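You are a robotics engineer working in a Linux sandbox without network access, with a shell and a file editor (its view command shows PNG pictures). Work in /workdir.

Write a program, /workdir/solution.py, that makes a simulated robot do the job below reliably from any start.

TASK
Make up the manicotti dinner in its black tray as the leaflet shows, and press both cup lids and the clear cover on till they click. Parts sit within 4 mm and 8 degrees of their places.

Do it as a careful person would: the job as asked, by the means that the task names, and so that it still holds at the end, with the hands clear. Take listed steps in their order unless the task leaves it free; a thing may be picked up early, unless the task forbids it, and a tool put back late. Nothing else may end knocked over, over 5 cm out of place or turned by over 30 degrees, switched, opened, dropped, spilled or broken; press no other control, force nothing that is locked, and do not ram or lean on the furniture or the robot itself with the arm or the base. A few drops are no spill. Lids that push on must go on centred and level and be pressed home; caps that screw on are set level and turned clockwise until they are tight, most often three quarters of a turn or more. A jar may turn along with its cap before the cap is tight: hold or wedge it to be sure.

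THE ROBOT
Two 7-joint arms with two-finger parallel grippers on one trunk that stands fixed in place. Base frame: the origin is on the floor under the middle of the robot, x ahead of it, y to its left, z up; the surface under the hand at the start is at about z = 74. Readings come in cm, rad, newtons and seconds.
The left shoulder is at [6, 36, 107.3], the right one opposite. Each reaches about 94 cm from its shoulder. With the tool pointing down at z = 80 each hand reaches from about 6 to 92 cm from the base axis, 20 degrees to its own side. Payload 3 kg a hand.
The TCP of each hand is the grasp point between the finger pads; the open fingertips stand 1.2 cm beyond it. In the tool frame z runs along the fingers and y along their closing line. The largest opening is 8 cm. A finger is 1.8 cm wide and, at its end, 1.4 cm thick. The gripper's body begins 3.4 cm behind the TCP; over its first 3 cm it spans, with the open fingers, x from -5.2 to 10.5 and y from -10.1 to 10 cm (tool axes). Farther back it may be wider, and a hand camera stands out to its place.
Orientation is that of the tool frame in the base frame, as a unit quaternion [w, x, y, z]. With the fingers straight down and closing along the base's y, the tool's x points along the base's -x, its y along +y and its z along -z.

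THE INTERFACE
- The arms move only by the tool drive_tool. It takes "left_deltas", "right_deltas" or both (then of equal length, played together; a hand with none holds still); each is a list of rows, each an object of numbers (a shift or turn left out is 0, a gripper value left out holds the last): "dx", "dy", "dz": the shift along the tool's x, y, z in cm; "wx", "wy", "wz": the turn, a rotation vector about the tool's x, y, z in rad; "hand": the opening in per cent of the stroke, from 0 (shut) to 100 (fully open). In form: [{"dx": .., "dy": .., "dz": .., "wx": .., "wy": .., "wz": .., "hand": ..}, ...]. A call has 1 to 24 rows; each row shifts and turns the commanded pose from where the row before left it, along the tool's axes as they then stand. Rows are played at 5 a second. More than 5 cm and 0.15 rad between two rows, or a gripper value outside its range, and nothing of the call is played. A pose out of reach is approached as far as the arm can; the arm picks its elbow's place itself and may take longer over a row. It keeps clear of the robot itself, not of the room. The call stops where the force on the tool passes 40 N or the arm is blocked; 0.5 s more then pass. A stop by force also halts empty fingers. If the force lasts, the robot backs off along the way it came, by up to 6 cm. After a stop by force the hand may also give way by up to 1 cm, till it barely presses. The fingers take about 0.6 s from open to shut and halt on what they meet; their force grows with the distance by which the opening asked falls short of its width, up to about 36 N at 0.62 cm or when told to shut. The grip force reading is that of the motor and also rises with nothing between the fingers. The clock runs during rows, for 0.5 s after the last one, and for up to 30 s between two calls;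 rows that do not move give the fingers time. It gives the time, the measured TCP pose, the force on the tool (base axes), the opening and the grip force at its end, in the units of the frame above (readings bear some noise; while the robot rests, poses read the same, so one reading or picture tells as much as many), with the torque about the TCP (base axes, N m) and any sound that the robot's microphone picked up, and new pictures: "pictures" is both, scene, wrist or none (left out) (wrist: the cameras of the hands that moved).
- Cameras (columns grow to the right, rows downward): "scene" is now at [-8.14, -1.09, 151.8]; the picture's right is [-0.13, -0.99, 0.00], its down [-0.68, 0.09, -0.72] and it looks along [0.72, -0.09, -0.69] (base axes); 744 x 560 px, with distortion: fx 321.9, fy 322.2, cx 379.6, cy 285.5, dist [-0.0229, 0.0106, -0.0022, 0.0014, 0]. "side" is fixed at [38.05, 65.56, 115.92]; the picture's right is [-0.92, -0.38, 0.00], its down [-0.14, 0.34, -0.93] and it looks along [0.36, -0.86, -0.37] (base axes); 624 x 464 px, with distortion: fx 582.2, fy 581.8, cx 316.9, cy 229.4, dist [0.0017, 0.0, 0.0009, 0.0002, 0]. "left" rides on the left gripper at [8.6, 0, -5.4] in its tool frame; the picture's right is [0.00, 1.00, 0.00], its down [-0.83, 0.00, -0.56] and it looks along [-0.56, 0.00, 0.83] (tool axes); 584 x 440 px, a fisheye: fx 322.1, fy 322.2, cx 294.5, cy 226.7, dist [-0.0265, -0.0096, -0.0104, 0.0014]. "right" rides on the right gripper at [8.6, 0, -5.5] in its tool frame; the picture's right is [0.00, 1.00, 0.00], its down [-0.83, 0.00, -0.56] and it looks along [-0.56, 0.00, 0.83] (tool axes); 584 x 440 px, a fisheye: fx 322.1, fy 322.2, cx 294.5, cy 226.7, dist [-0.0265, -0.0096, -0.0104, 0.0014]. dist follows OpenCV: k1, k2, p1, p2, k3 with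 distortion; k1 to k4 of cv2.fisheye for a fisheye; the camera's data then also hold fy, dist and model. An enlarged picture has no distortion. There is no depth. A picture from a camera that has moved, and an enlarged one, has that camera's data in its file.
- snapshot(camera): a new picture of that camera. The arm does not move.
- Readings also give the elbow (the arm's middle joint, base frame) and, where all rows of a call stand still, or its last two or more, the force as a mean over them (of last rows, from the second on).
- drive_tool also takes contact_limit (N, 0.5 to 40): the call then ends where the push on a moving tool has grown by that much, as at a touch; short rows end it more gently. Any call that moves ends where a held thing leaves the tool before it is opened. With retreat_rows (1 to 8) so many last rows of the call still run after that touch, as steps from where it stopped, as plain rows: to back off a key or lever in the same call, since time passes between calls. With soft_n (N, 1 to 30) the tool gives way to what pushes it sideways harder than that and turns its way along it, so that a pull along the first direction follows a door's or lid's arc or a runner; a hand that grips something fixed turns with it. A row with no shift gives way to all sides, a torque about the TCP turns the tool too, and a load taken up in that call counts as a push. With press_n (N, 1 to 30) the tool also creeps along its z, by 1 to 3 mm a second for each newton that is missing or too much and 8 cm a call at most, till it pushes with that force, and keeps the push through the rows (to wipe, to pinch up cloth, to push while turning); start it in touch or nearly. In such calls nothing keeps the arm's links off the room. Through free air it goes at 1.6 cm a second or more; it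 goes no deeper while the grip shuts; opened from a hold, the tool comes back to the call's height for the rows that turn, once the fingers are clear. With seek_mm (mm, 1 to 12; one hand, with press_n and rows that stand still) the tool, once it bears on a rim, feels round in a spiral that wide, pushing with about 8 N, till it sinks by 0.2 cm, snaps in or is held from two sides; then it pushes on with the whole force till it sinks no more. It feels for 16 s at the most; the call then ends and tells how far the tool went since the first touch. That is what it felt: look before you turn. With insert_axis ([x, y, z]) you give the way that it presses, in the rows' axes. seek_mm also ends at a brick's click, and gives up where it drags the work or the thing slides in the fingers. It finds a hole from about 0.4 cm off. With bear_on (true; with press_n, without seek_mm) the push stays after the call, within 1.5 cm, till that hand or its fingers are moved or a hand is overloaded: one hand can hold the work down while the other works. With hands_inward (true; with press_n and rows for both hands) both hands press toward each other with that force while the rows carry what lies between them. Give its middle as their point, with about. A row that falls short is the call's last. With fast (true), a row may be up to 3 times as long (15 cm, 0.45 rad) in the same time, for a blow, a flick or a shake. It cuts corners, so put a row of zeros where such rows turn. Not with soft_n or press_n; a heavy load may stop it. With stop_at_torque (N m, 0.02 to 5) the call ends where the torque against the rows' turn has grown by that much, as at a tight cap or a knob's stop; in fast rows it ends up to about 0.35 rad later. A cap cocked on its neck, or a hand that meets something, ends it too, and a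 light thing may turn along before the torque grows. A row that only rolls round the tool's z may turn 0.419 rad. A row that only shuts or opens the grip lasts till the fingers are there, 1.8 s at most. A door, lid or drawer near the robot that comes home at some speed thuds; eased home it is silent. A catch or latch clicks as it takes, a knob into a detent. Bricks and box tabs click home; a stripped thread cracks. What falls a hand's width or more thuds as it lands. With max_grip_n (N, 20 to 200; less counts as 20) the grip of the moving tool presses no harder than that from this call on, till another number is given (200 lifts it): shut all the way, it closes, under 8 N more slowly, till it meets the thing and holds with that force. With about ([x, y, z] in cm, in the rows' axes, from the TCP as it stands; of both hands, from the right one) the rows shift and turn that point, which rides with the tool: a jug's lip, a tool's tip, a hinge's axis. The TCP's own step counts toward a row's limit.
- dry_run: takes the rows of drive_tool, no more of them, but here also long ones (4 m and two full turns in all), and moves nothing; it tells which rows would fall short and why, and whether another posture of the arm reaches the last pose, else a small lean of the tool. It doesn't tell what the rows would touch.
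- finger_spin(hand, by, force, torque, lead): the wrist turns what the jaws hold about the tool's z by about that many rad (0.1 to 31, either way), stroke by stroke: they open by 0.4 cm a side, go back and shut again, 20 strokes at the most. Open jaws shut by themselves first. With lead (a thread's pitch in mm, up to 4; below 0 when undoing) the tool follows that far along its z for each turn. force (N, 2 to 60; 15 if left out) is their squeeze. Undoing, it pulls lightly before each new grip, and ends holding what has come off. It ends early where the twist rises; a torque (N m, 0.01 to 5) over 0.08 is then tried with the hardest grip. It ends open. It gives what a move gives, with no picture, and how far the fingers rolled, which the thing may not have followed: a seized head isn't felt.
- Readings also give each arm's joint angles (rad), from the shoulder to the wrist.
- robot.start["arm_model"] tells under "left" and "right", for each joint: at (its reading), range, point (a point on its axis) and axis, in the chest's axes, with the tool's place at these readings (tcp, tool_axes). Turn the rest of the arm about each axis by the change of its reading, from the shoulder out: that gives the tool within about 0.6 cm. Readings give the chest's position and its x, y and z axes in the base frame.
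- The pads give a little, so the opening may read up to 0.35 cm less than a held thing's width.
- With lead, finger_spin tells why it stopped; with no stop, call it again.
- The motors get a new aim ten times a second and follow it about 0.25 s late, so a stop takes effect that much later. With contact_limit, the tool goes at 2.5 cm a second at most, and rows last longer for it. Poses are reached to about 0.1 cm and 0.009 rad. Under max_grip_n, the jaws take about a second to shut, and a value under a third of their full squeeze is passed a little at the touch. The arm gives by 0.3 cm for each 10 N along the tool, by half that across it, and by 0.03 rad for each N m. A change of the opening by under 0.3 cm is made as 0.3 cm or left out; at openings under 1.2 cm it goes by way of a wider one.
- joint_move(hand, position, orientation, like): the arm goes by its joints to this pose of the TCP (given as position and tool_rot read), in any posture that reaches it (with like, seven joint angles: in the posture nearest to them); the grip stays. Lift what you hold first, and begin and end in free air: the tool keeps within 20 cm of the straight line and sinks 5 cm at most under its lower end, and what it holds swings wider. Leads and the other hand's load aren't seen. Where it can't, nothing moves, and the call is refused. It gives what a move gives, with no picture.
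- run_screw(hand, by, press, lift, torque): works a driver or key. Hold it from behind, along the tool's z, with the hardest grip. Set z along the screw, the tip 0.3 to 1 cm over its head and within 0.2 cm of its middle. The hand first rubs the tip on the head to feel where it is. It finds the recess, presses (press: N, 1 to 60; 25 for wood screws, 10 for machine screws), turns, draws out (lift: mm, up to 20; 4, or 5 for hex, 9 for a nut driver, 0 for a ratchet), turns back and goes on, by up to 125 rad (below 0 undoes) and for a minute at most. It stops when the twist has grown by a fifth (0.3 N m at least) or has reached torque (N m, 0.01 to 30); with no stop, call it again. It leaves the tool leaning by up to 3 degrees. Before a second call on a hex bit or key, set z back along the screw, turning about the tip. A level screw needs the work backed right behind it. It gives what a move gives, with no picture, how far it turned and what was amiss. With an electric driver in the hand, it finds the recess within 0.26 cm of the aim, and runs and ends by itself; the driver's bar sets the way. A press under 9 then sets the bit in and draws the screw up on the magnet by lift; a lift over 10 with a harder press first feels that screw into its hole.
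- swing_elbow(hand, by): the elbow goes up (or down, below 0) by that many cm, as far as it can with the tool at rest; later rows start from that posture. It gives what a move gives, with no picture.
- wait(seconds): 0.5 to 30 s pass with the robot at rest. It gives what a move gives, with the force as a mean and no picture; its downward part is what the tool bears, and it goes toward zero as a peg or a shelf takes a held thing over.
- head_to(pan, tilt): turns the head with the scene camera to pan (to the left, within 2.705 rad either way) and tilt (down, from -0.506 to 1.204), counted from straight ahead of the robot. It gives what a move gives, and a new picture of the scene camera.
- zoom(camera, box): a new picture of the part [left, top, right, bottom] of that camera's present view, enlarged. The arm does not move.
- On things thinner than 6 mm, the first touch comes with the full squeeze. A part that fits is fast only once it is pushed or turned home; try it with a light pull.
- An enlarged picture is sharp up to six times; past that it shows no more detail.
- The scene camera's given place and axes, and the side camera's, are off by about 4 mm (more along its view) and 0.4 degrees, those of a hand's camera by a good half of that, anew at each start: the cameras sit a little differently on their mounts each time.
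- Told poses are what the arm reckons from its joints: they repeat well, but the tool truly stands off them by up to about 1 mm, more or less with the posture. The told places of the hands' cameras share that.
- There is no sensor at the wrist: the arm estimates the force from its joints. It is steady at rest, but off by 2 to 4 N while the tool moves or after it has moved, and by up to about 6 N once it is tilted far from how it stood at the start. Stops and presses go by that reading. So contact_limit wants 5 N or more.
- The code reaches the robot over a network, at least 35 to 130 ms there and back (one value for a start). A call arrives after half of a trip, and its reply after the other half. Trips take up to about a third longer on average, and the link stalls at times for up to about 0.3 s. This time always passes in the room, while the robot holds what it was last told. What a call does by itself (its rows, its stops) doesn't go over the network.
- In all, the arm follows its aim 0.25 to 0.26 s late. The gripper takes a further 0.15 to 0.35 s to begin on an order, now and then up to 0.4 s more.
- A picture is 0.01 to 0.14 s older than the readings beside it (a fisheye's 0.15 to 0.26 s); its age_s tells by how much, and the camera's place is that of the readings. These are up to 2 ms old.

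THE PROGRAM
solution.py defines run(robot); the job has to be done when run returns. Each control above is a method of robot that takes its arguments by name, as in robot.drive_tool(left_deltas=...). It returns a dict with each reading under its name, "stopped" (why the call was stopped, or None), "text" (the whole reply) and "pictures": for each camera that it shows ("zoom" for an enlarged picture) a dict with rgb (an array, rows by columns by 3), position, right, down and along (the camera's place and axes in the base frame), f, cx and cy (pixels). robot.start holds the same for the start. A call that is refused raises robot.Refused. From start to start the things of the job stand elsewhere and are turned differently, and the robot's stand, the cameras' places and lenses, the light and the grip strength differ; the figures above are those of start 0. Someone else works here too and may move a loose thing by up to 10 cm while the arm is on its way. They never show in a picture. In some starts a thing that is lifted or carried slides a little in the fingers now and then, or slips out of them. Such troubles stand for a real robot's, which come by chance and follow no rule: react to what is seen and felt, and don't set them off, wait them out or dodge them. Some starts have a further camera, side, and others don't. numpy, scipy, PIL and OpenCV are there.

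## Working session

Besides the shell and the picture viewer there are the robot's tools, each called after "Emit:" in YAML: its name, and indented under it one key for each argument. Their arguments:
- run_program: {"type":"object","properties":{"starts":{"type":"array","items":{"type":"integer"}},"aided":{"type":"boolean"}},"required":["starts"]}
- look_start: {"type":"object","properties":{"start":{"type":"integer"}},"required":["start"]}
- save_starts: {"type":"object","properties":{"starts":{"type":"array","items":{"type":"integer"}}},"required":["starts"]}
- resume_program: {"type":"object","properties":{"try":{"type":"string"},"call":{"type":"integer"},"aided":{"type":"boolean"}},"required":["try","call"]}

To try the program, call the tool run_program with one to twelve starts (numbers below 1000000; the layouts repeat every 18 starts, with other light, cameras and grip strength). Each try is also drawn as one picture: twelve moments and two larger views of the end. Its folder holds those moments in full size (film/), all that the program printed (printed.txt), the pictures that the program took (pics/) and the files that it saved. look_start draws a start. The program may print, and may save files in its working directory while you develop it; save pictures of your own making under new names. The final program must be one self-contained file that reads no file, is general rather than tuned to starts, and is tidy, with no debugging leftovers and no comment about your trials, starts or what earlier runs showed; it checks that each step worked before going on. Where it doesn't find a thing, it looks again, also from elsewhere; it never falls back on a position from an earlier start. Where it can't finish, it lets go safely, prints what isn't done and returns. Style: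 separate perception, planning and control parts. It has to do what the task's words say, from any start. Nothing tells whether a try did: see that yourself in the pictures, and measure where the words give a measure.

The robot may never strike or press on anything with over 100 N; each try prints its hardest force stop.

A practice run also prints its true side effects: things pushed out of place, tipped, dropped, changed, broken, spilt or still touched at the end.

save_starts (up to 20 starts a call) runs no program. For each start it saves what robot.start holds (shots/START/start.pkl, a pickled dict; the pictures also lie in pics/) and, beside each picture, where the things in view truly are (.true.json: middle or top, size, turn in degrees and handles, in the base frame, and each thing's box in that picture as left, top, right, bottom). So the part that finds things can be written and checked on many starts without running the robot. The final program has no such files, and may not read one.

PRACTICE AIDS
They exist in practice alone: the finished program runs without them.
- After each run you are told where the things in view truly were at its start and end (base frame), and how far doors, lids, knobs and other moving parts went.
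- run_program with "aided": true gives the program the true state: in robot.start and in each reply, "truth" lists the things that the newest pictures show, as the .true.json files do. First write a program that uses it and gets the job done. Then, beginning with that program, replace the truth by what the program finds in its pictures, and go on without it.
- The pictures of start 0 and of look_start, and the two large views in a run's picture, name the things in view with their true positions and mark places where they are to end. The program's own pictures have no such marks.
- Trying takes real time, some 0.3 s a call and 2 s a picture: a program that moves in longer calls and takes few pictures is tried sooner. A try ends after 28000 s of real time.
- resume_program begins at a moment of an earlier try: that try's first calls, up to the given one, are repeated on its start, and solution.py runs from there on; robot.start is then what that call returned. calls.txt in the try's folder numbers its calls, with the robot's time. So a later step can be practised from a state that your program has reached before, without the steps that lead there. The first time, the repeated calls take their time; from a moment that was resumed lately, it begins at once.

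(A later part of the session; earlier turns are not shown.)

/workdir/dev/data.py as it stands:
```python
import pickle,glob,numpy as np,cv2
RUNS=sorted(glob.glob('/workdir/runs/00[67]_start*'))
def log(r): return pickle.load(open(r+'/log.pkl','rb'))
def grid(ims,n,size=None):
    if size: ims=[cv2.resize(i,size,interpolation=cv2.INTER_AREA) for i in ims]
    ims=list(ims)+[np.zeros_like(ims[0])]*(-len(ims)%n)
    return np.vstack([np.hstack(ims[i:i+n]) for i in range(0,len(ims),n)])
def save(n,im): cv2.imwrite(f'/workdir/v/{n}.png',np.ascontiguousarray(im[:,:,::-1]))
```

```bash
cd /workdir && cat src/f_control.py
```

```text
# ======================================================================================
# Control
# ======================================================================================

PARKED = {"left": pointing_down([60, 58, 98]), "right": pointing_down([60, -64, 100])}
LOOKOUTS = {"left": [pointing_down([72, y, TABLE_Z + 22]) for y in (24, 2)],
            "right": [pointing_down([72, y, TABLE_Z + 22]) for y in (-20, -44)]}
MOST_ROWS, ROW_TURN = 24, 7.0
TOUCH_N, DRAG_N = 5, 5
LEAST_GRIP_N, LOST_GRIP_N = 3.0, 0.6
PRESS_N = (14, 22, 30)
HOVER = 2.2
MOVES_PER_SEAT = 14


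class Mishap(Exception):
    """A step went wrong in a way that a fresh look may put right."""


class OutOfSight(Mishap):
    """A part isn't where it was thought to be."""


class Unfinished(Exception):
    """The job can't be brought to its end."""


class Arm:
    """One arm with its gripper and its camera."""

    def __init__(self, robot, side):
        self.robot, self.side, self.reply = robot, side, robot.start
        self.aim = self.pose
        self.mount = np.zeros(6)
        self.hold = None            # the opening at which it holds a part
        self.clicked = False

    @property
    def pose(self):
        w, x, y, z = self.reply[f"{self.side}_tool_rot"]
        return Pose(self.reply[f"{self.side}_position"], Rotation.from_quat([x, y, z, w]).as_matrix())

    @property
    def opening(self):
        return self.reply[f"{self.side}_grip_width"]

    @property
    def grip_force(self):
        return self.reply[f"{self.side}_grasp_force"]

    def drive(self, rows, end, **options):
        """Play rows that lead to the pose end. Tells if they ran through."""
        self.reply = self.robot.drive_tool(**{f"{self.side}_deltas": rows}, **options)
        self.clicked |= "snap" in self.reply["text"]
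        distance, angle = end.gap(self.pose)
        lost_track = self.reply["stopped"] or "press_n" in options or distance > 0.3 or angle > 1.5
        self.aim = end.toward(self.pose, 1.0 if lost_track else 0.3)
        if self.hold is not None and (self.opening < self.hold - 0.5 or self.grip_force < LOST_GRIP_N):
            self.hold = None
            raise Mishap("the part slipped out of the fingers")
        return not self.reply["stopped"]

    def follow(self, poses, step, **options):
        """Go through the poses in rows of at most step. Tells if the arm got there unstopped."""
        stops = [self.aim]
        for goal in poses:
            start, (distance, angle) = stops[-1], stops[-1].gap(goal)
            count = int(np.ceil(max(distance / step, angle / ROW_TURN) - 0.002))
            stops += [start.toward(goal, (i + 1) / count) for i in range(count)]
        for first in range(0, len(stops) - 1, MOST_ROWS):
            batch = stops[first:first + MOST_ROWS + 1]
            changes = [a.inverse() @ b for a, b in zip(batch, batch[1:])]
            rows = [dict(zip(("dx", "dy", "dz", "wx", "wy", "wz"),
                             map(float, [*change.p, *Rotation.from_matrix(change.R).as_rotvec()])))
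                    for change in changes]
            if not self.drive(rows, batch[-1], **options):
                return False
        return True

    def go(self, *poses, step=4.0):
        if not self.follow(poses, step):
            raise Mishap(f"the {self.side} arm was stopped on its way")

    def feel_toward(self, goal):
        """Creep to the goal, or till the tool touches something."""
        self.follow([goal], 0.3, contact_limit=TOUCH_N)

    def open_to(self, opening):
        self.hold = None
        if abs(opening - self.opening) > 0.1:
            self.drive([{"hand": float(100 * min(opening / FULL_OPENING, 1))}, {}], self.aim)

    def close_on(self, form):
        self.clicked = False
        self.drive([{"hand": 100 * form.shut_to / FULL_OPENING}, {}, {}], self.aim, max_grip_n=form.squeeze)
        if self.grip_force < LEAST_GRIP_N or abs(self.opening - form.width) > 0.55:
            self.open_to(max(self.opening, form.width) + 0.45)
            raise Mishap("the fingers missed the part")
        self.hold = self.opening

    def press(self, force, **options):
        self.drive([{}] * 8, self.aim, press_n=force, **options)

    def look(self):
        self.reply = self.robot.wait(seconds=0.5)
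        picture = self.robot.snapshot(camera=self.side)["pictures"][self.side]
        return View(picture, self.pose, self.opening).mounted(self.mount)


class Head:
    """The scene camera."""

    def __init__(self, robot):
        self.robot, self.mount = robot, np.zeros(6)

    def overview(self):
        x, y, z = WORK_MIDDLE - self.robot.start["pictures"]["scene"]["position"]
        reply = self.robot.head_to(pan=float(np.arctan2(y, x)), tilt=float(np.arctan2(-z, np.hypot(x, y))))
        return View(reply["pictures"]["scene"]).mounted(self.mount)

    def close_ups(self, overview):
        """Enlarged views of the left, middle and right of the table, each with the middle of what it shows."""
        looks = []
        for y in (30, -1, -32):
            middle = WORK_MIDDLE + y * Y
            pixel, half = overview.project(middle + Z), 0.27 * overview.focal * np.array([1, 0.75])
            reply = self.robot.zoom(camera="scene", box=[int(v) for v in (*(pixel - half), *(pixel + half))])
            looks.append((View(reply["pictures"]["zoom"]).mounted(self.mount), middle[:2], (24, 18)))
        return looks


class Cook:
    """Does the job step by step and checks each step."""

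    def __init__(self, robot):
        self.world, self.head = World(), Head(robot)
        self.arms = {side: Arm(robot, side) for side in SIDES}

    def make_dinner(self):
        self.set_up()
        *contents, cover = self.world.seats
        for _ in range(3):
            for seat in contents:
                self.fill(seat)
            if self.inspect(contents):
                self.fill(cover)
                return
        raise Unfinished("parts keep leaving their places")

    # ---- moving about ----

    def travel(self, arm, goal):
        """Take an empty hand to the goal, over everything on the table."""
        if np.linalg.norm((goal.p - arm.aim.p)[:2]) < 1 and goal.gap(arm.aim)[1] < 5:
            return arm.go(goal)
        relief = Relief(self.world.obstacles())
        poses = route(arm.side, arm.aim, goal, hand_points(FULL_OPENING), relief, 2.5)
        arm.go(*[at_least(pose, TABLE_Z + 10) for pose in poses[:-1]], goal)

    def park(self, *sides):
        for arm in (self.arms[side] for side in sides):
            if arm.aim.gap(PARKED[arm.side])[0] > 1:
                self.travel(arm, PARKED[arm.side])
                arm.open_to(FULL_OPENING)

    def take_arm(self, side):
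        self.park(*(other for other in SIDES if other != side))
        return self.arms[side]

    def look_from(self, arm, pose):
        """Look with an open hand from that pose, or from as much higher as the things around ask for."""
        relief = Relief(self.world.obstacles())
        self.travel(arm, at_least(pose, relief.safe_height(pose, hand_points(FULL_OPENING)) + 0.8))
        arm.open_to(FULL_OPENING)
        return arm.look()

    def let_go(self):
        """Set down whatever a hand still holds, and lift the hands off the work."""
        for arm in self.arms.values():
            if arm.hold is not None:
                opening, arm.hold = arm.hold + 0.6, None
                arm.feel_toward(arm.aim.shifted((TABLE_Z + 1.4 - arm.aim.p[2]) * Z))
                arm.open_to(opening)
            arm.follow([at_least(arm.aim, TABLE_Z + 10)], 1.5)

    # ---- getting to know the table ----

    def hand_looks(self):
        for side, poses in LOOKOUTS.items():
            for pose in poses:
                yield self.look_from(self.take_arm(side), pose), pose.p[:2], (20, 15)

    def set_up(self):
        """Find the tray, set the cameras right by it, and find all else."""
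        world = self.world
        self.park(*SIDES)
        overview = self.head.overview()
        close_ups = [look[0] for look in self.head.close_ups(overview)]
        if not (world.find_tray(overview, close_ups)
                or any(world.find_tray(view, [view]) for view, *_ in self.hand_looks())):
            raise Unfinished("the tray is nowhere to be seen")
        for side in SIDES:
            self.set_camera_right(self.take_arm(side))
        self.head.mount = calibrate_head(close_ups, world.tray)
        self.survey()

    def set_camera_right(self, arm):
        """Find the error of the mount of the arm's camera, and with it the tray's exact pose."""
        world = self.world
        for height in (12, 15, 18):
            views = [self.look_from(arm, pose) for pose in calibration_poses(arm.side, world.tray.p + height * Z)]
            tray, mount, quality = calibrate_hand(views, world.tray)
            if quality > 0.7:
                world.tray, world.tray_home, arm.mount = tray, tray, mount
                return
        raise Unfinished(f"the {arm.side} hand's camera can't make out the tray")

    def survey(self, thorough=False):
        """Find the loose parts from the head, and also from the hands if need be."""
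        self.park(*SIDES)
        overview = self.head.overview()
        looks = self.head.close_ups(overview)
        self.world.find_board(overview)
        self.world.find_loose_parts(looks)
        if thorough or len(self.world.parts) < len(self.world.seats):
            self.world.find_loose_parts(looks + list(self.hand_looks()))

    def inspect(self, seats):
        """Check from above that the parts are still in these seats. Tells if they all are."""
        world = self.world
        arm = self.take_arm("right")
        doubtful = [seat for seat in seats if not any(other.under is seat for other in seats)]
        for yaw in (0, -60, 60):
            if doubtful:
                view = self.look_from(arm, pointing_down(world.tray.p + 13 * Z, world.tray.yaw + yaw))
                world.see_tray(view)
                doubtful = [seat for seat in doubtful if not world.confirm(view, seat)]
        for seat in doubtful:
            seat.part = None
        if doubtful:
            self.survey()
        return not doubtful

    # ---- one seat ----

    def fill(self, seat):
        """Keep moving parts of the right kind till one lies in the seat."""
        sought = 0
        for _ in range(MOVES_PER_SEAT):
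            if seat.part is not None:
                return
            try:
                self.advance(seat)
            except Mishap as mishap:
                print(f"{seat.kind.name} for the {seat.name}: {mishap}; looking again")
                self.let_go()
                self.survey(thorough=isinstance(mishap, OutOfSight) and sought > 0)
                sought += isinstance(mishap, OutOfSight)
        if seat.part is None:
            raise Unfinished(f"no {seat.kind.name} could be set in the {seat.name}")

    def plan(self, part, seat):
        return plan_move(self.world, part, seat, {side: arm.aim for side, arm in self.arms.items()})

    def advance(self, seat):
        """Bring a part to the seat, or to a stopover on its way there."""
        world = self.world
        parts = world.loose(seat.kind)
        if not parts:
            raise OutOfSight("none is in sight")
        parts = [part for part in parts if world.over_tray(part.pose.p)] or parts
        moves = [move for move in (self.plan(part, seat) for part in parts) if move]
        if not moves:
            return self.free(parts[0], seat)
        move = self.close_in(min(moves, key=lambda move: move.cost + 0.1 * move.pick.tool.gap(move.place.tool)[0]), seat)
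        if move is not None:
            arm = self.arms[move.side]
            held = self.pick(arm, move)
            self.carry(arm, move, held)
            self.place(arm, move, held)
            self.check(arm, move, seat)

    def look_at(self, side, pose, part, seat, within):
        """Measure a part and its neighbours from that pose. Tells if it is still to be brought to the seat."""
        view = self.look_from(self.take_arm(side), pose)
        if not self.world.see_part(view, part, within):
            raise OutOfSight("it isn't where it was")
        self.world.see_neighbours(view, part)
        if not seat.clicks and self.world.is_in(part, seat):
            seat.part = part
        return seat.part is None

    def free(self, part, seat):
        """Look closely at a part that no hand can take and, if that is truly so, draw it into the open."""
        lookouts = poses_over(part, part.form.heights[0] + 5)
        if not lookouts:
            raise Mishap("it is out of reach")
        if not self.look_at(*lookouts[0], part, seat, 11.0) or self.plan(part, seat):
            return
        drag = plan_drag(self.world, part)
        if drag is None:
            raise Mishap("no hand can take it")
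        arm = self.take_arm(drag.side)
        self.travel(arm, drag.tool.shifted(2 * Z))
        arm.open_to(0)
        arm.feel_toward(drag.tool.shifted(-0.6 * Z))
        arm.follow([arm.aim.shifted(drag.by)], 0.4, press_n=DRAG_N)
        arm.go(arm.aim.shifted(3 * Z), step=1.0)
        part.pose = part.pose.shifted(drag.by)

    def close_in(self, move, seat):
        """Measure the part from ever nearer till it lies still. Gives the move to make now, if there is one."""
        part, height, within = move.part, 7.0, 11.0
        for _ in range(6):
            before = part.pose
            if not self.look_at(move.side, move.pick.tool.shifted(height * Z), part, seat, within):
                return None
            looked, move = move, self.plan(part, seat)
            if move is None:
                return None
            shift, turned = looked.pick.tool.gap(move.pick.tool)
            still = np.linalg.norm(part.pose.p - before.p) < 0.35
            if height < 5 and still and move.side == looked.side and turned < 20:
                return move
            height, within = (3.5, 3.0) if shift < 4 and move.side == looked.side else (7.0, 11.0)
        raise Mishap("it doesn't lie still")

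    def pick(self, arm, move):
        """Take the part. Gives its pose in the tool's frame."""
        tool, form = move.pick.tool, move.part.form
        above = tool.shifted(tool.R[:, 2] * (arm.aim.p[2] - tool.p[2]) / tool.R[2, 2])
        arm.go(above)
        arm.open_to(form.width + min(move.pick.room, 1.8))
        for _ in range(2):
            arm.feel_toward(tool)
            if (tool.p - arm.pose.p) @ tool.R[:, 2] < 0.3:
                arm.close_on(form)
                return tool.inverse() @ move.part.pose
        arm.go(above, step=1.0)
        raise Mishap("the fingers came down on something")

    def carry(self, arm, move, held):
        """Bring the held part over its seat."""
        body = held.apply(move.part.form.body)
        margin = 1.0 + 0.08 * np.linalg.norm(body, axis=1).max()
        relief = Relief(self.world.obstacles(without=move.part))
        arm.go(*route(arm.side, arm.aim, move.place.tool.shifted(HOVER * Z),
                      np.vstack([body, hand_points(arm.hold)]), relief, margin), step=1.5)

    def line_up(self, arm, move, held):
        """Measure the held part and the tray in one picture. Gives the tool's pose that seats the part."""
        part = move.part
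        for _ in range(3):
            view = arm.look()
            seen, quality = measure_held(view, part.kind, arm.pose, held)
            held = seen if quality > 0.35 else held
            part.pose = arm.pose @ held
            if part.kind is not COVER:
                self.world.see_tray(view, part)
            goal = setting_pose(part.form, move.place.tool, held, self.world.seat_pose(move.seat))
            shift, turned = arm.pose.gap(goal.shifted(HOVER * Z))
            arm.go(goal.shifted(HOVER * Z), step=1.0)
            if shift < 0.5 and turned < 1.5:
                break
        return goal

    def place(self, arm, move, held):
        """Lower the part into its seat, press it home if it has to click, and let it go."""
        seat, form = move.seat, move.part.form
        goal = self.line_up(arm, move, held)
        for offset in (0 * X, 0.2 * X, -0.2 * X, 0.2 * Y, -0.2 * Y):
            aim = goal.shifted(self.world.tray.R @ offset)
            if offset.any():
                arm.go(arm.aim.shifted(0.6 * Z), aim.shifted(1.5 * Z), step=0.6)
            arm.feel_toward(aim.shifted(-0.25 * Z))
            if arm.pose.p[2] - goal.p[2] < 0.45:
                break
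        for force in PRESS_N:
            if seat.clicks and not arm.clicked:
                arm.press(force)
        if seat.clicks and not arm.clicked:
            arm.press(PRESS_N[-1], seek_mm=3)
        arm.open_to(form.width + np.clip(move.place.room, 0.45, 0.9))
        arm.go(arm.aim.shifted(-3 * arm.aim.R[:, 2]), step=1.0)
        move.part.pose = self.world.seat_pose(seat)

    def check(self, arm, move, seat):
        """See where the part lies now; it counts as seated if that is right and it clicked where it must."""
        world, part = self.world, move.part
        view = self.look_from(arm, move.place.tool.shifted(5 * Z))
        if part.kind is not COVER:
            world.see_tray(view)
        seen = world.see_part(view, part, 3.0)
        if move.seat is seat and (arm.clicked if seat.clicks else seen and world.is_in(part, seat)):
            seat.part = part


def run(robot):
    cook = Cook(robot)
    try:
        cook.make_dinner()
    except (Mishap, Unfinished, robot.Refused) as trouble:
        print(f"Giving up: {trouble}.")
    try:
        cook.let_go()
        cook.park(*SIDES)
    except (Mishap, robot.Refused) as trouble:
        print(f"The hands couldn't be parked: {trouble}.")
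    missing = [f"{seat.kind.name} ({seat.name})" for seat in cook.world.seats if seat.part is None]
    print("Not done: " + ", ".join(missing) if missing else "The dinner is made up; lids and cover clicked home.")
```

```bash
cd /workdir && cat dev/reg_near.py dev/hooks.py dev/drops.py dev/sub.py dev/lib2.py; ls runs | tail -30
```

```text
exec(open('/workdir/dev/lib2.py').read())
import collections
pats=sys.argv[1].split(','); only=sys.argv[2] if len(sys.argv)>2 else ''
S=collections.defaultdict(list); Q=collections.defaultdict(list); t0=time.time()
for r in runs(*pats):
    if r.endswith('009_start19'): continue
    L=log(r)
    for i,e in enumerate(L):
        cs=[c for c in e['calls'] if c[0]=='see_part' and c[2]]
        if not cs or not e['truth']: continue
        c=cs[0]; W=world(e); part=W.parts[c[1]]
        if only not in part.kind.name: continue
        v=view(e)
        if e['tag']=='check' and part.kind is not COVER: W.see_tray(v)
        part.pose=Pose(*c[3]); t1=time.time()
        ok=W.see_part(v,part,c[2]); t=true(e,part.kind,part.pose.p); dt=time.time()-t1
        if t is None: continue
        d=part.pose.p-tpose(t).p; where='tray' if W.over_tray(tpose(t).p) else 'out'
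        tl=tilt_of(part.form,part.pose); q=W.measure(W.in_front(v,part),part.kind,part.pose)[1]
        if ok and np.linalg.norm(d)<2: S[part.kind.name,where].append(d); Q[part.kind.name,where].append(q)
        if not ok or np.linalg.norm(d)>0.3 or tl>1: print(r[-11:],i,e['tag'],part.kind.name,ok,part.pose.p,'err',d,'tilt %.1f/%s q%.2f %.1fs'%(tl,t['tilt'],q,dt))
    del L
for k,d in sorted(S.items()): d=np.array(d); print(k,len(d),'sd',d.std(0),'max',np.abs(d).max(0),'q',np.percentile(Q[k],[0,10,50]))
print('%.0fs'%(time.time()-t0))


# ---- development hooks ----
import pickle, time, builtins, traceback
np.set_printoptions(precision=2, suppress=True, linewidth=200)
KN={'frozen cheese manicotti':CHEESE,'frozen spinach manicotti':SPINACH,'frozen meatball':MEATBALL,'marinara portion cup':MARINARA,'pesto portion cup':PESTO,'portion cup lid':LID,'dome cover':COVER}
DEV=dict(truth=[],log=[],n=0,t=0,tag='',cook=None)
def note(*a):
    with open('out.txt','a') as f: f.write('[%d %.0fs] '%(DEV['n'],DEV['t'])+' '.join(map(str,a))+'\n')
def print(*a): builtins.print(*a); note('PRINT',*a)
def tpose(t): return Pose(np.subtract(t['centre'],[0,0,2.6*('cover' in t['name'])]),turn(Z,t['yaw']+(90 if 'manicotti' in t['name'] else 0)))
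def err(kind,pose):
    c=[t for t in DEV['truth'] if KN.get(t['name']) is kind]
    if not c: return ''
    t=min(c,key=lambda t:np.linalg.norm(tpose(t).p-pose.p)); P=tpose(t); e=pose.p-P.p
    return 'ERR %s yaw %.1f tilt %.1f/%s %s'%(e,(pose.yaw-P.yaw+90)%180-90 if kind.form in(ROLL,DOME) else 0,tilt_of(kind.form,pose),t['tilt'] if kind.form is not BALL else 0,'BIG' if np.linalg.norm(e)>0.35 else '')
class Spy:
    def __init__(s,robot): s.r=robot; s.start=robot.start; s.Refused=robot.Refused
    def __getattr__(s,name):
        def call(**kw):
            r=getattr(s.r,name)(**kw); DEV['n']+=1; DEV['t']=r.get('time_s',DEV['t'])
            if r.get('pictures') and 'truth' in r: DEV['truth']=r['truth']
            extra=[l for l in r['text'].split('\n') if not l.startswith(('time_s','left_','right_','left joints','right joints','chest','head','stopped in row')) and 'stops so far' not in l]
            if name in('drive_tool','wait') and (r['stopped'] or extra):
                h='left' if 'left_deltas' in kw else 'right'
                note('  ',name,{k:v for k,v in kw.items() if 'deltas' not in k},r[h+'_position'],r[h+'_wrist_force'],(r['stopped'] or '')[:90],[e[:140] for e in extra])
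            return r
        return call
def keep(view,**k):
    c=DEV['cook']; w=c.world
    DEV['log'].append(dict(tag=DEV['tag'],n=DEV['n'],pic=view.picture,truth=DEV['truth'],tray=w.tray and (w.tray.p,w.tray.R),home=w.tray and (w.tray_home.p,w.tray_home.R),board=w.board and (w.board.p,w.board.R),
        parts=[(p.kind.name,p.pose.p,p.pose.R,next((i for i,s in enumerate(w.seats) if s.part is p),None)) for p in w.parts],calls=[],**k))
def wrap(owner,name,after=None,before=None):
    f=getattr(owner,name) if owner else globals()[name]
    def g(*a,**k):
        b=before(*a,**k) if before else None
        r=f(*a,**k)
        if after: after(r,b,*a,**k)
        return r
    setattr(owner,name,g) if owner else globals().__setitem__(name,g)
def tagger(t):
    def b(*a,**k): DEV['tag']=t
    return b
wrap(None,'plan_drag',lambda r,b,w,p:note('DRAG',p.kind.name,p.pose.p,r and (r.side,r.tool.p,r.by)))
for n in ('free','set_up','survey','inspect','close_in','line_up','check'): wrap(Cook,n,before=tagger(n))
wrap(Arm,'look',lambda v,b,arm:keep(v,hand=arm.side,tool=(arm.pose.p,arm.pose.R),opening=arm.opening,mount=arm.mount))
wrap(Head,'overview',lambda v,b,h:keep(v,hand=None,mount=h.mount))
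wrap(Head,'close_ups',lambda L,b,h,o:[keep(l[0],hand=None,mount=h.mount,region=l[1:]) for l in L])
wrap(None,'calibrate',lambda r,b,*a:note('calibrate',r[0].p,'%.2f'%r[0].yaw,r[1][:3],np.degrees(r[1][3:]),'q%.2f'%r[2]))
wrap(World,'find_loose_parts',lambda r,b,w,l:[note('  loose',p.kind.name,p.pose.p,err(p.kind,p.pose)) for p in w.parts if p in w.loose(p.kind)])
def _sp(r,b,w,v,part,within):
    DEV['log'][-1]['calls'].append(('see_part',w.parts.index(part),within,(b.p,b.R),r,(part.pose.p,part.pose.R)))
    e=err(part.kind,part.pose)
    if within or 'BIG' in e or not r: note('  see',DEV['tag'],len(DEV['log'])-1,part.kind.name,within,r,part.pose.p,'%.0f'%part.pose.yaw,'moved',part.pose.p-b.p,e)
wrap(World,'see_part',_sp,lambda w,v,part,within:part.pose)
wrap(World,'see_tray',lambda r,b,w,*a:note('  tray',r,w.tray.p-w.tray_home.p,'%.2f'%(w.tray.yaw-w.tray_home.yaw)))
def _mh(r,b,v,kind,tool,ex):
    DEV['log'][-1]['calls'].append(('held',kind.name,(ex.p,ex.R),(r[0].p,r[0].R),r[1]))
    note('  held',len(DEV['log'])-1,r[0].p-ex.p,'%.1f'%r[0].gap(ex)[1],'q%.2f'%r[1],err(kind,tool@r[0]))
wrap(None,'measure_held',_mh)
def _desc(g,side): T=Pose(R=g.tool.R@DOWN); return '%s yaw %.0f pitch %.0f room %.2f reach %.1f'%(g.tool.p,T.yaw,np.degrees(np.arcsin(T.R[2,0])),g.room,spare_reach(side,g.tool))
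wrap(Cook,'pick',lambda r,b,c,arm,m:note('  gripped',arm.opening,arm.reply[arm.side+'_grasp_force'],arm.pose.p-m.pick.tool.p),lambda c,arm,m:note('MOVE',m.part.kind.name,m.side,'->',m.seat.name,'cost %.1f'%m.cost,'|',_desc(m.pick,m.side),'|',_desc(m.place,m.side)))
wrap(Cook,'line_up',lambda g,b,*a:DEV.__setitem__('goal',g))
wrap(Arm,'feel_toward',lambda r,b,arm,g:note('  felt',arm.pose.p-g.p,'%.2f'%arm.pose.gap(g)[1],arm.reply[arm.side+'_wrist_force']))
wrap(Cook,'check',lambda r,b,c,arm,m,seat:note('  checked',seat.part is not None,'off',m.part.pose.p-c.world.seat_pose(m.seat).p,'click',arm.clicked))
wrap(Cook,'__init__',lambda r,b,c,robot:DEV.__setitem__('cook',c))
_run=run
def run(robot):
    t0=time.process_time()
    try: _run(Spy(robot))
    except Exception: note(traceback.format_exc()); builtins.print(traceback.format_exc()[-600:])
    note('cpu %.0f'%(time.process_time()-t0)); pickle.dump(DEV['log'],open('log.pkl','wb'))
# ---- practice: let parts fall on purpose ----
DROP=dict(armed=False,rng=None,done={})
def _arm_drop(c,arm,move,held):
    if DROP['rng'] is None: DROP['rng']=np.random.default_rng(int(arm.robot.start['pictures']['scene']['rgb'].sum())+SEED)
    k=id(move.seat) if False else move.part.kind.name
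    if DROP['done'].get(k,0)<move.part.kind.count and DROP['rng'].random()<ODDS.get(k,0):
        DROP['done'][k]=DROP['done'].get(k,0)+1; DROP['armed']=True
wrap(Cook,'carry',before=_arm_drop)
_drive=Arm.drive
def _dropping(arm,rows,end,**o):
    if DROP['armed']:
        DROP['armed']=False
        k=int(DROP['rng'].integers(min(2,len(rows)-1),min(len(rows),22)))
        rows=[dict(r) for r in rows[:k+3]]; rows[k]['hand']=100*min(arm.opening+0.7,8)/8; rows+=[{}]*(len(rows)<24)
        note('DROP at row',k)
    return _drive(arm,rows,end,**o)
Arm.drive=_dropping
SEED=0
ODDS={'cheese manicotti':0.5,'spinach manicotti':0.5,'meatball':0.4,'marinara cup':0.0,'pesto cup':0.0,'cup lid':0.5,'clear cover':0.6}
def sub(p,*pairs):
    p='/workdir/src/'+p; s=open(p).read()
    for a,b in zip(pairs[::2],pairs[1::2]):
        assert s.count(a)==1,(p,a,s.count(a))
        s=s.replace(a,b)
    open(p,'w').write(s)
def between(p,a,b,new):
    p='/workdir/src/'+p; s=open(p).read()
    assert s.count(a)==1,(p,a,s.count(a)); i=s.index(a); j=s.index(b,i) if b else len(s)
    open(p,'w').write(s[:i]+new+s[j:])
import sys,glob,time,pickle,os; sys.path.insert(0,'/workdir/dev')
from data import grid,save,log
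for f in sorted(glob.glob('/workdir/src/[a-f]*.py')): exec(compile(open(f).read(),f,'exec'))
np.set_printoptions(precision=2,suppress=True,linewidth=170)
KN={'frozen cheese manicotti':CHEESE,'frozen spinach manicotti':SPINACH,'frozen meatball':MEATBALL,'marinara portion cup':MARINARA,'pesto portion cup':PESTO,'portion cup lid':LID,'dome cover':COVER}
BY={k.name:k for k in KINDS}
def runs(*pats): return sorted(r for p in pats for r in glob.glob(f'/workdir/runs/{p}') if os.path.exists(r+'/log.pkl'))
def tpose(t): return Pose(np.subtract(t['centre'],[0,0,2.6*('cover' in t['name'])]),turn(Z,t['yaw']+(90 if 'manicotti' in t['name'] else 0)))
def true(e,kind,p): return min((t for t in e['truth'] if KN.get(t['name']) is kind),key=lambda t:np.linalg.norm(tpose(t).p-p),default=None)
def tool(e): return Pose(*e['tool'])
def view(e): return (View(e['pic'],tool(e),e['opening']) if e['hand'] else View(e['pic'])).mounted(e['mount'])
def world(e):
    W=World(); W.tray=Pose(*e['tray']); W.tray_home=Pose(*e['home']); W.board=e['board'] and Pose(*e['board'])
    for n,p,R,s in e['parts']:
        W.parts.append(Part(BY[n],Pose(p,R)))
        if s is not None: W.seats[s].part=W.parts[-1]
    return W
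def draw(v,model,pose,reach=0.12,s=2,im=None,c=(255,0,255)):
    if im is None: im=cv2.resize(v.picture['rgb'],None,fx=s,fy=s,interpolation=cv2.INTER_CUBIC)
    pts=model.outline(pose,v.eye)[0]
    for u in (v.project(pts)+.5)*s-.5: cv2.circle(im,tuple(int(round(a)) for a in u),1,c,-1)
    if reach:
        for u in (find_edges(v,model,pose,reach)[1]+.5)*s-.5: cv2.circle(im,tuple(int(round(a)) for a in u),1,(0,255,255),-1)
    return im
def dots(im,v,pts,s,c):
    for u in (v.project(pts)+.5)*s-.5: cv2.circle(im,tuple(int(round(a)) for a in u),1,c,-1)
def crop(im,uv,s,r=170):
    im=cv2.copyMakeBorder(im,r,r,r,r,cv2.BORDER_CONSTANT); x,y=np.clip(np.int32(uv*s),0,[im.shape[1]-2*r,im.shape[0]-2*r]); return im[y:y+2*r,x:x+2*r]
011_start26
011_start27
011_start28
011_start29
011_start30
011_start31
011_start32
011_start33
012_start25
013_start25
014_start25
015_start25
016_start16
016_start18
016_start19
016_start24
016_start25
016_start33
017_start19
018_start19
019_start16
019_start19
019_start24
019_start25
020_start34
020_start35
020_start36
020_start37
020_start38
020_start39
```

```bash
cd /workdir && grep -n "cover" runs/016_start33/out.txt | cut -c1-220; echo; grep -n -i "roll\|manicotti\|PRINT\|DRAG" runs/020_start37/out.txt | tail -22 | cut -c1-220
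```

```text
6:[30 44s]   loose clear cover [ 83.35 -45.89  74.  ] ERR [-0.05  0.01  0.  ] yaw 0.0 tilt 0.0/0 
163:[299 451s]   loose clear cover [ 83.35 -45.89  74.  ] ERR [-0.05  0.01  0.  ] yaw 0.0 tilt 0.0/0 
219:[405 605s]   see close_in 81 clear cover 11.0 True [ 83.34 -45.9   74.02] 5 moved [-0.01 -0.01  0.02] ERR [-0.06 -0.    0.02] yaw -0.0 tilt 0.0/0 
220:[408 608s]   see close_in 82 clear cover 3.0 True [ 80.74 -43.97  74.04] 5 moved [-2.6   1.93  0.03] ERR [5.84 0.53 0.04] yaw 0.3 tilt 0.0/0 BIG
221:[411 611s]   see close_in 83 clear cover 3.0 True [ 77.67 -44.24  74.01] 5 moved [-3.07 -0.27 -0.03] ERR [2.77 0.26 0.01] yaw 0.3 tilt 0.0/0 BIG
222:[414 614s]   see close_in 84 clear cover 3.0 True [ 74.89 -44.5   74.03] 5 moved [-2.77 -0.27  0.02] ERR [-0.01 -0.    0.03] yaw 0.2 tilt 0.0/0 
223:[417 617s]   see close_in 85 clear cover 3.0 True [ 74.94 -44.49  74.01] 5 moved [ 0.05  0.01 -0.02] ERR [0.04 0.01 0.01] yaw 0.2 tilt 0.1/0 
224:[417 617s] MOVE clear cover right -> tray's rim cost 0.4 | [ 74.95 -44.49  79.21] yaw 5 pitch -0 room 2.00 reach 10.8 | [ 77.61 -14.08  81.27] yaw -90 pitch 0 room 2.00 reach 5.6
231:[435 647s]   see check 87 clear cover 3.0 True [ 77.65 -13.84  75.98] -90 moved [ 0.03  0.24 -0.09] ERR [-0.05  0.06 -0.02] yaw -0.1 tilt 0.0/0 
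233:[436 651s] PRINT The dinner is made up; lids and cover clicked home.

179:[184 286s]   loose spinach manicotti [84.    2.5  75.35] ERR [ 2.    0.   -0.05] yaw -0.1 tilt 0.0/90 BIG
180:[184 286s]   loose cheese manicotti [85.97 22.96 76.55] ERR [ 2.17  0.06 -0.05] yaw -0.1 tilt 0.0/0 BIG
184:[184 286s] PRINT spinach manicotti for the slot 2: it is out of reach; looking again
190:[188 292s]   loose spinach manicotti [83.98  2.5  75.35] ERR [ 1.98  0.   -0.05] yaw -0.0 tilt 0.0/90 BIG
191:[188 292s]   loose cheese manicotti [85.97 22.96 76.55] ERR [ 2.17  0.06 -0.05] yaw -0.1 tilt 0.0/0 BIG
195:[188 292s] PRINT spinach manicotti for the slot 2: it is out of reach; looking again
201:[192 298s]   loose spinach manicotti [84.01  2.5  75.35] ERR [ 2.01 -0.   -0.05] yaw -0.2 tilt 0.0/90 BIG
202:[192 298s]   loose cheese manicotti [85.96 22.96 76.55] ERR [ 2.16  0.06 -0.05] yaw -0.1 tilt 0.0/0 BIG
206:[192 298s] PRINT spinach manicotti for the slot 2: it is out of reach; looking again
212:[196 304s]   loose spinach manicotti [84.05  2.5  75.35] ERR [ 2.05  0.   -0.05] yaw -0.2 tilt 0.0/90 BIG
213:[196 304s]   loose cheese manicotti [85.96 22.96 76.55] ERR [ 2.16  0.06 -0.05] yaw -0.1 tilt 0.0/0 BIG
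217:[196 304s] PRINT spinach manicotti for the slot 2: it is out of reach; looking again
223:[200 310s]   loose spinach manicotti [83.98  2.5  75.35] ERR [ 1.98  0.   -0.05] yaw -0.1 tilt 0.0/90 BIG
224:[200 310s]   loose cheese manicotti [85.97 22.96 76.55] ERR [ 2.17  0.06 -0.05] yaw -0.1 tilt 0.0/0 BIG
228:[200 310s] PRINT spinach manicotti for the slot 2: it is out of reach; looking again
234:[204 316s]   loose spinach manicotti [83.98  2.5  75.35] ERR [ 1.98  0.   -0.05] yaw -0.0 tilt 0.0/90 BIG
235:[204 316s]   loose cheese manicotti [85.97 22.96 76.55] ERR [ 2.17  0.06 -0.05] yaw -0.1 tilt 0.0/0 BIG
239:[204 316s] PRINT spinach manicotti for the slot 2: it is out of reach; looking again
245:[208 323s]   loose spinach manicotti [84.01  2.5  75.35] ERR [ 2.01 -0.   -0.05] yaw -0.2 tilt 0.0/90 BIG
246:[208 323s]   loose cheese manicotti [85.97 22.96 76.55] ERR [ 2.17  0.06 -0.05] yaw -0.1 tilt 0.0/0 BIG
250:[208 323s] PRINT Giving up: no spinach manicotti could be set in the slot 2.
251:[208 323s] PRINT Not done: spinach manicotti (slot 2), cheese manicotti (slot 1), meatball (round pocket 3), meatball (round pocket 2), meatball (round pocket 1), pesto cup (front cup pocket), marinara cup (back cup 
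```

```bash
cd /workdir && cat /tmp/a4.py; grep -n "DROP\|MOVE" runs/020_start37/out.txt | cut -c1-200; ls runs/020_start37
```

```text
exec(open('/workdir/dev/lib2.py').read())
L=log('/workdir/runs/011_start33'); e=[e for e in L if e['tag']=='survey'][-1]; W=world(e)
p=W.loose(SPINACH)[0]; seat=W.seats[2]; t=time.time(); m=plan_move(W,p,seat,PARKED); print(time.time()-t,m.side,m.seat.name,m.cost,m.pick.tool.p-p.pose.p,m.pick.room)
t=time.time(); d=plan_drag(W,p); print(time.time()-t,d and (d.side,d.by))
c=W.loose(CHEESE)[0]; p.pose=c.pose@Pose([0.5,-2.7,0]); print(plan_move(W,p,seat,PARKED)); t=time.time(); d=plan_drag(W,p); print(time.time()-t,d and (d.side,d.by))
21:[36 61s] MOVE spinach manicotti left -> slot 1 cost 5.5 | [80.21  7.42 77.43] yaw -2 pitch 12 room 1.24 reach 4.1 | [76.61 -3.73 76.65] yaw -0 pitch 12 room 0.45 reach 2.3
34:[60 98s] MOVE spinach manicotti right -> slot 4 cost 1.4 | [80.24 -3.88 76.68] yaw -0 pitch 12 room 0.51 reach 2.6 | [ 80.23 -17.63  76.65] yaw -0 pitch 12 room 2.00 reach 7.1
37:[64 105s] DROP at row 2
53:[78 128s] MOVE spinach manicotti right -> slot 4 cost 0.5 | [80.26 -5.76 77.42] yaw 0 pitch 8 room 2.00 reach 2.4 | [ 80.23 -17.63  76.62] yaw -0 pitch 8 room 2.00 reach 6.0
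68:[100 159s] MOVE cheese manicotti left -> slot 1 cost 6.7 | [80.62 17.59 77.45] yaw 2 pitch 12 room 0.73 reach 6.8 | [77.04 -3.77 76.71] yaw -0 pitch 12 room 0.43 reach 1.9
80:[122 194s] MOVE cheese manicotti right -> slot 3 cost 2.5 | [78.58 -3.75 76.57] yaw -0 pitch 4 room 0.41 reach 1.8 | [ 78.69 -13.04  76.56] yaw 0 pitch 4 room 0.48 reach 5.0
92:[144 226s] MOVE spinach manicotti left -> slot 1 cost 6.3 | [80.26 12.73 77.42] yaw -4 pitch 12 room 2.00 reach 5.9 | [76.62 -3.78 76.68] yaw 0 pitch 12 room 0.45 reach 2.2
95:[148 233s] DROP at row 8
calls.txt
film
film.png
log.pkl
out.txt
pics
printed.txt
solution.py
```

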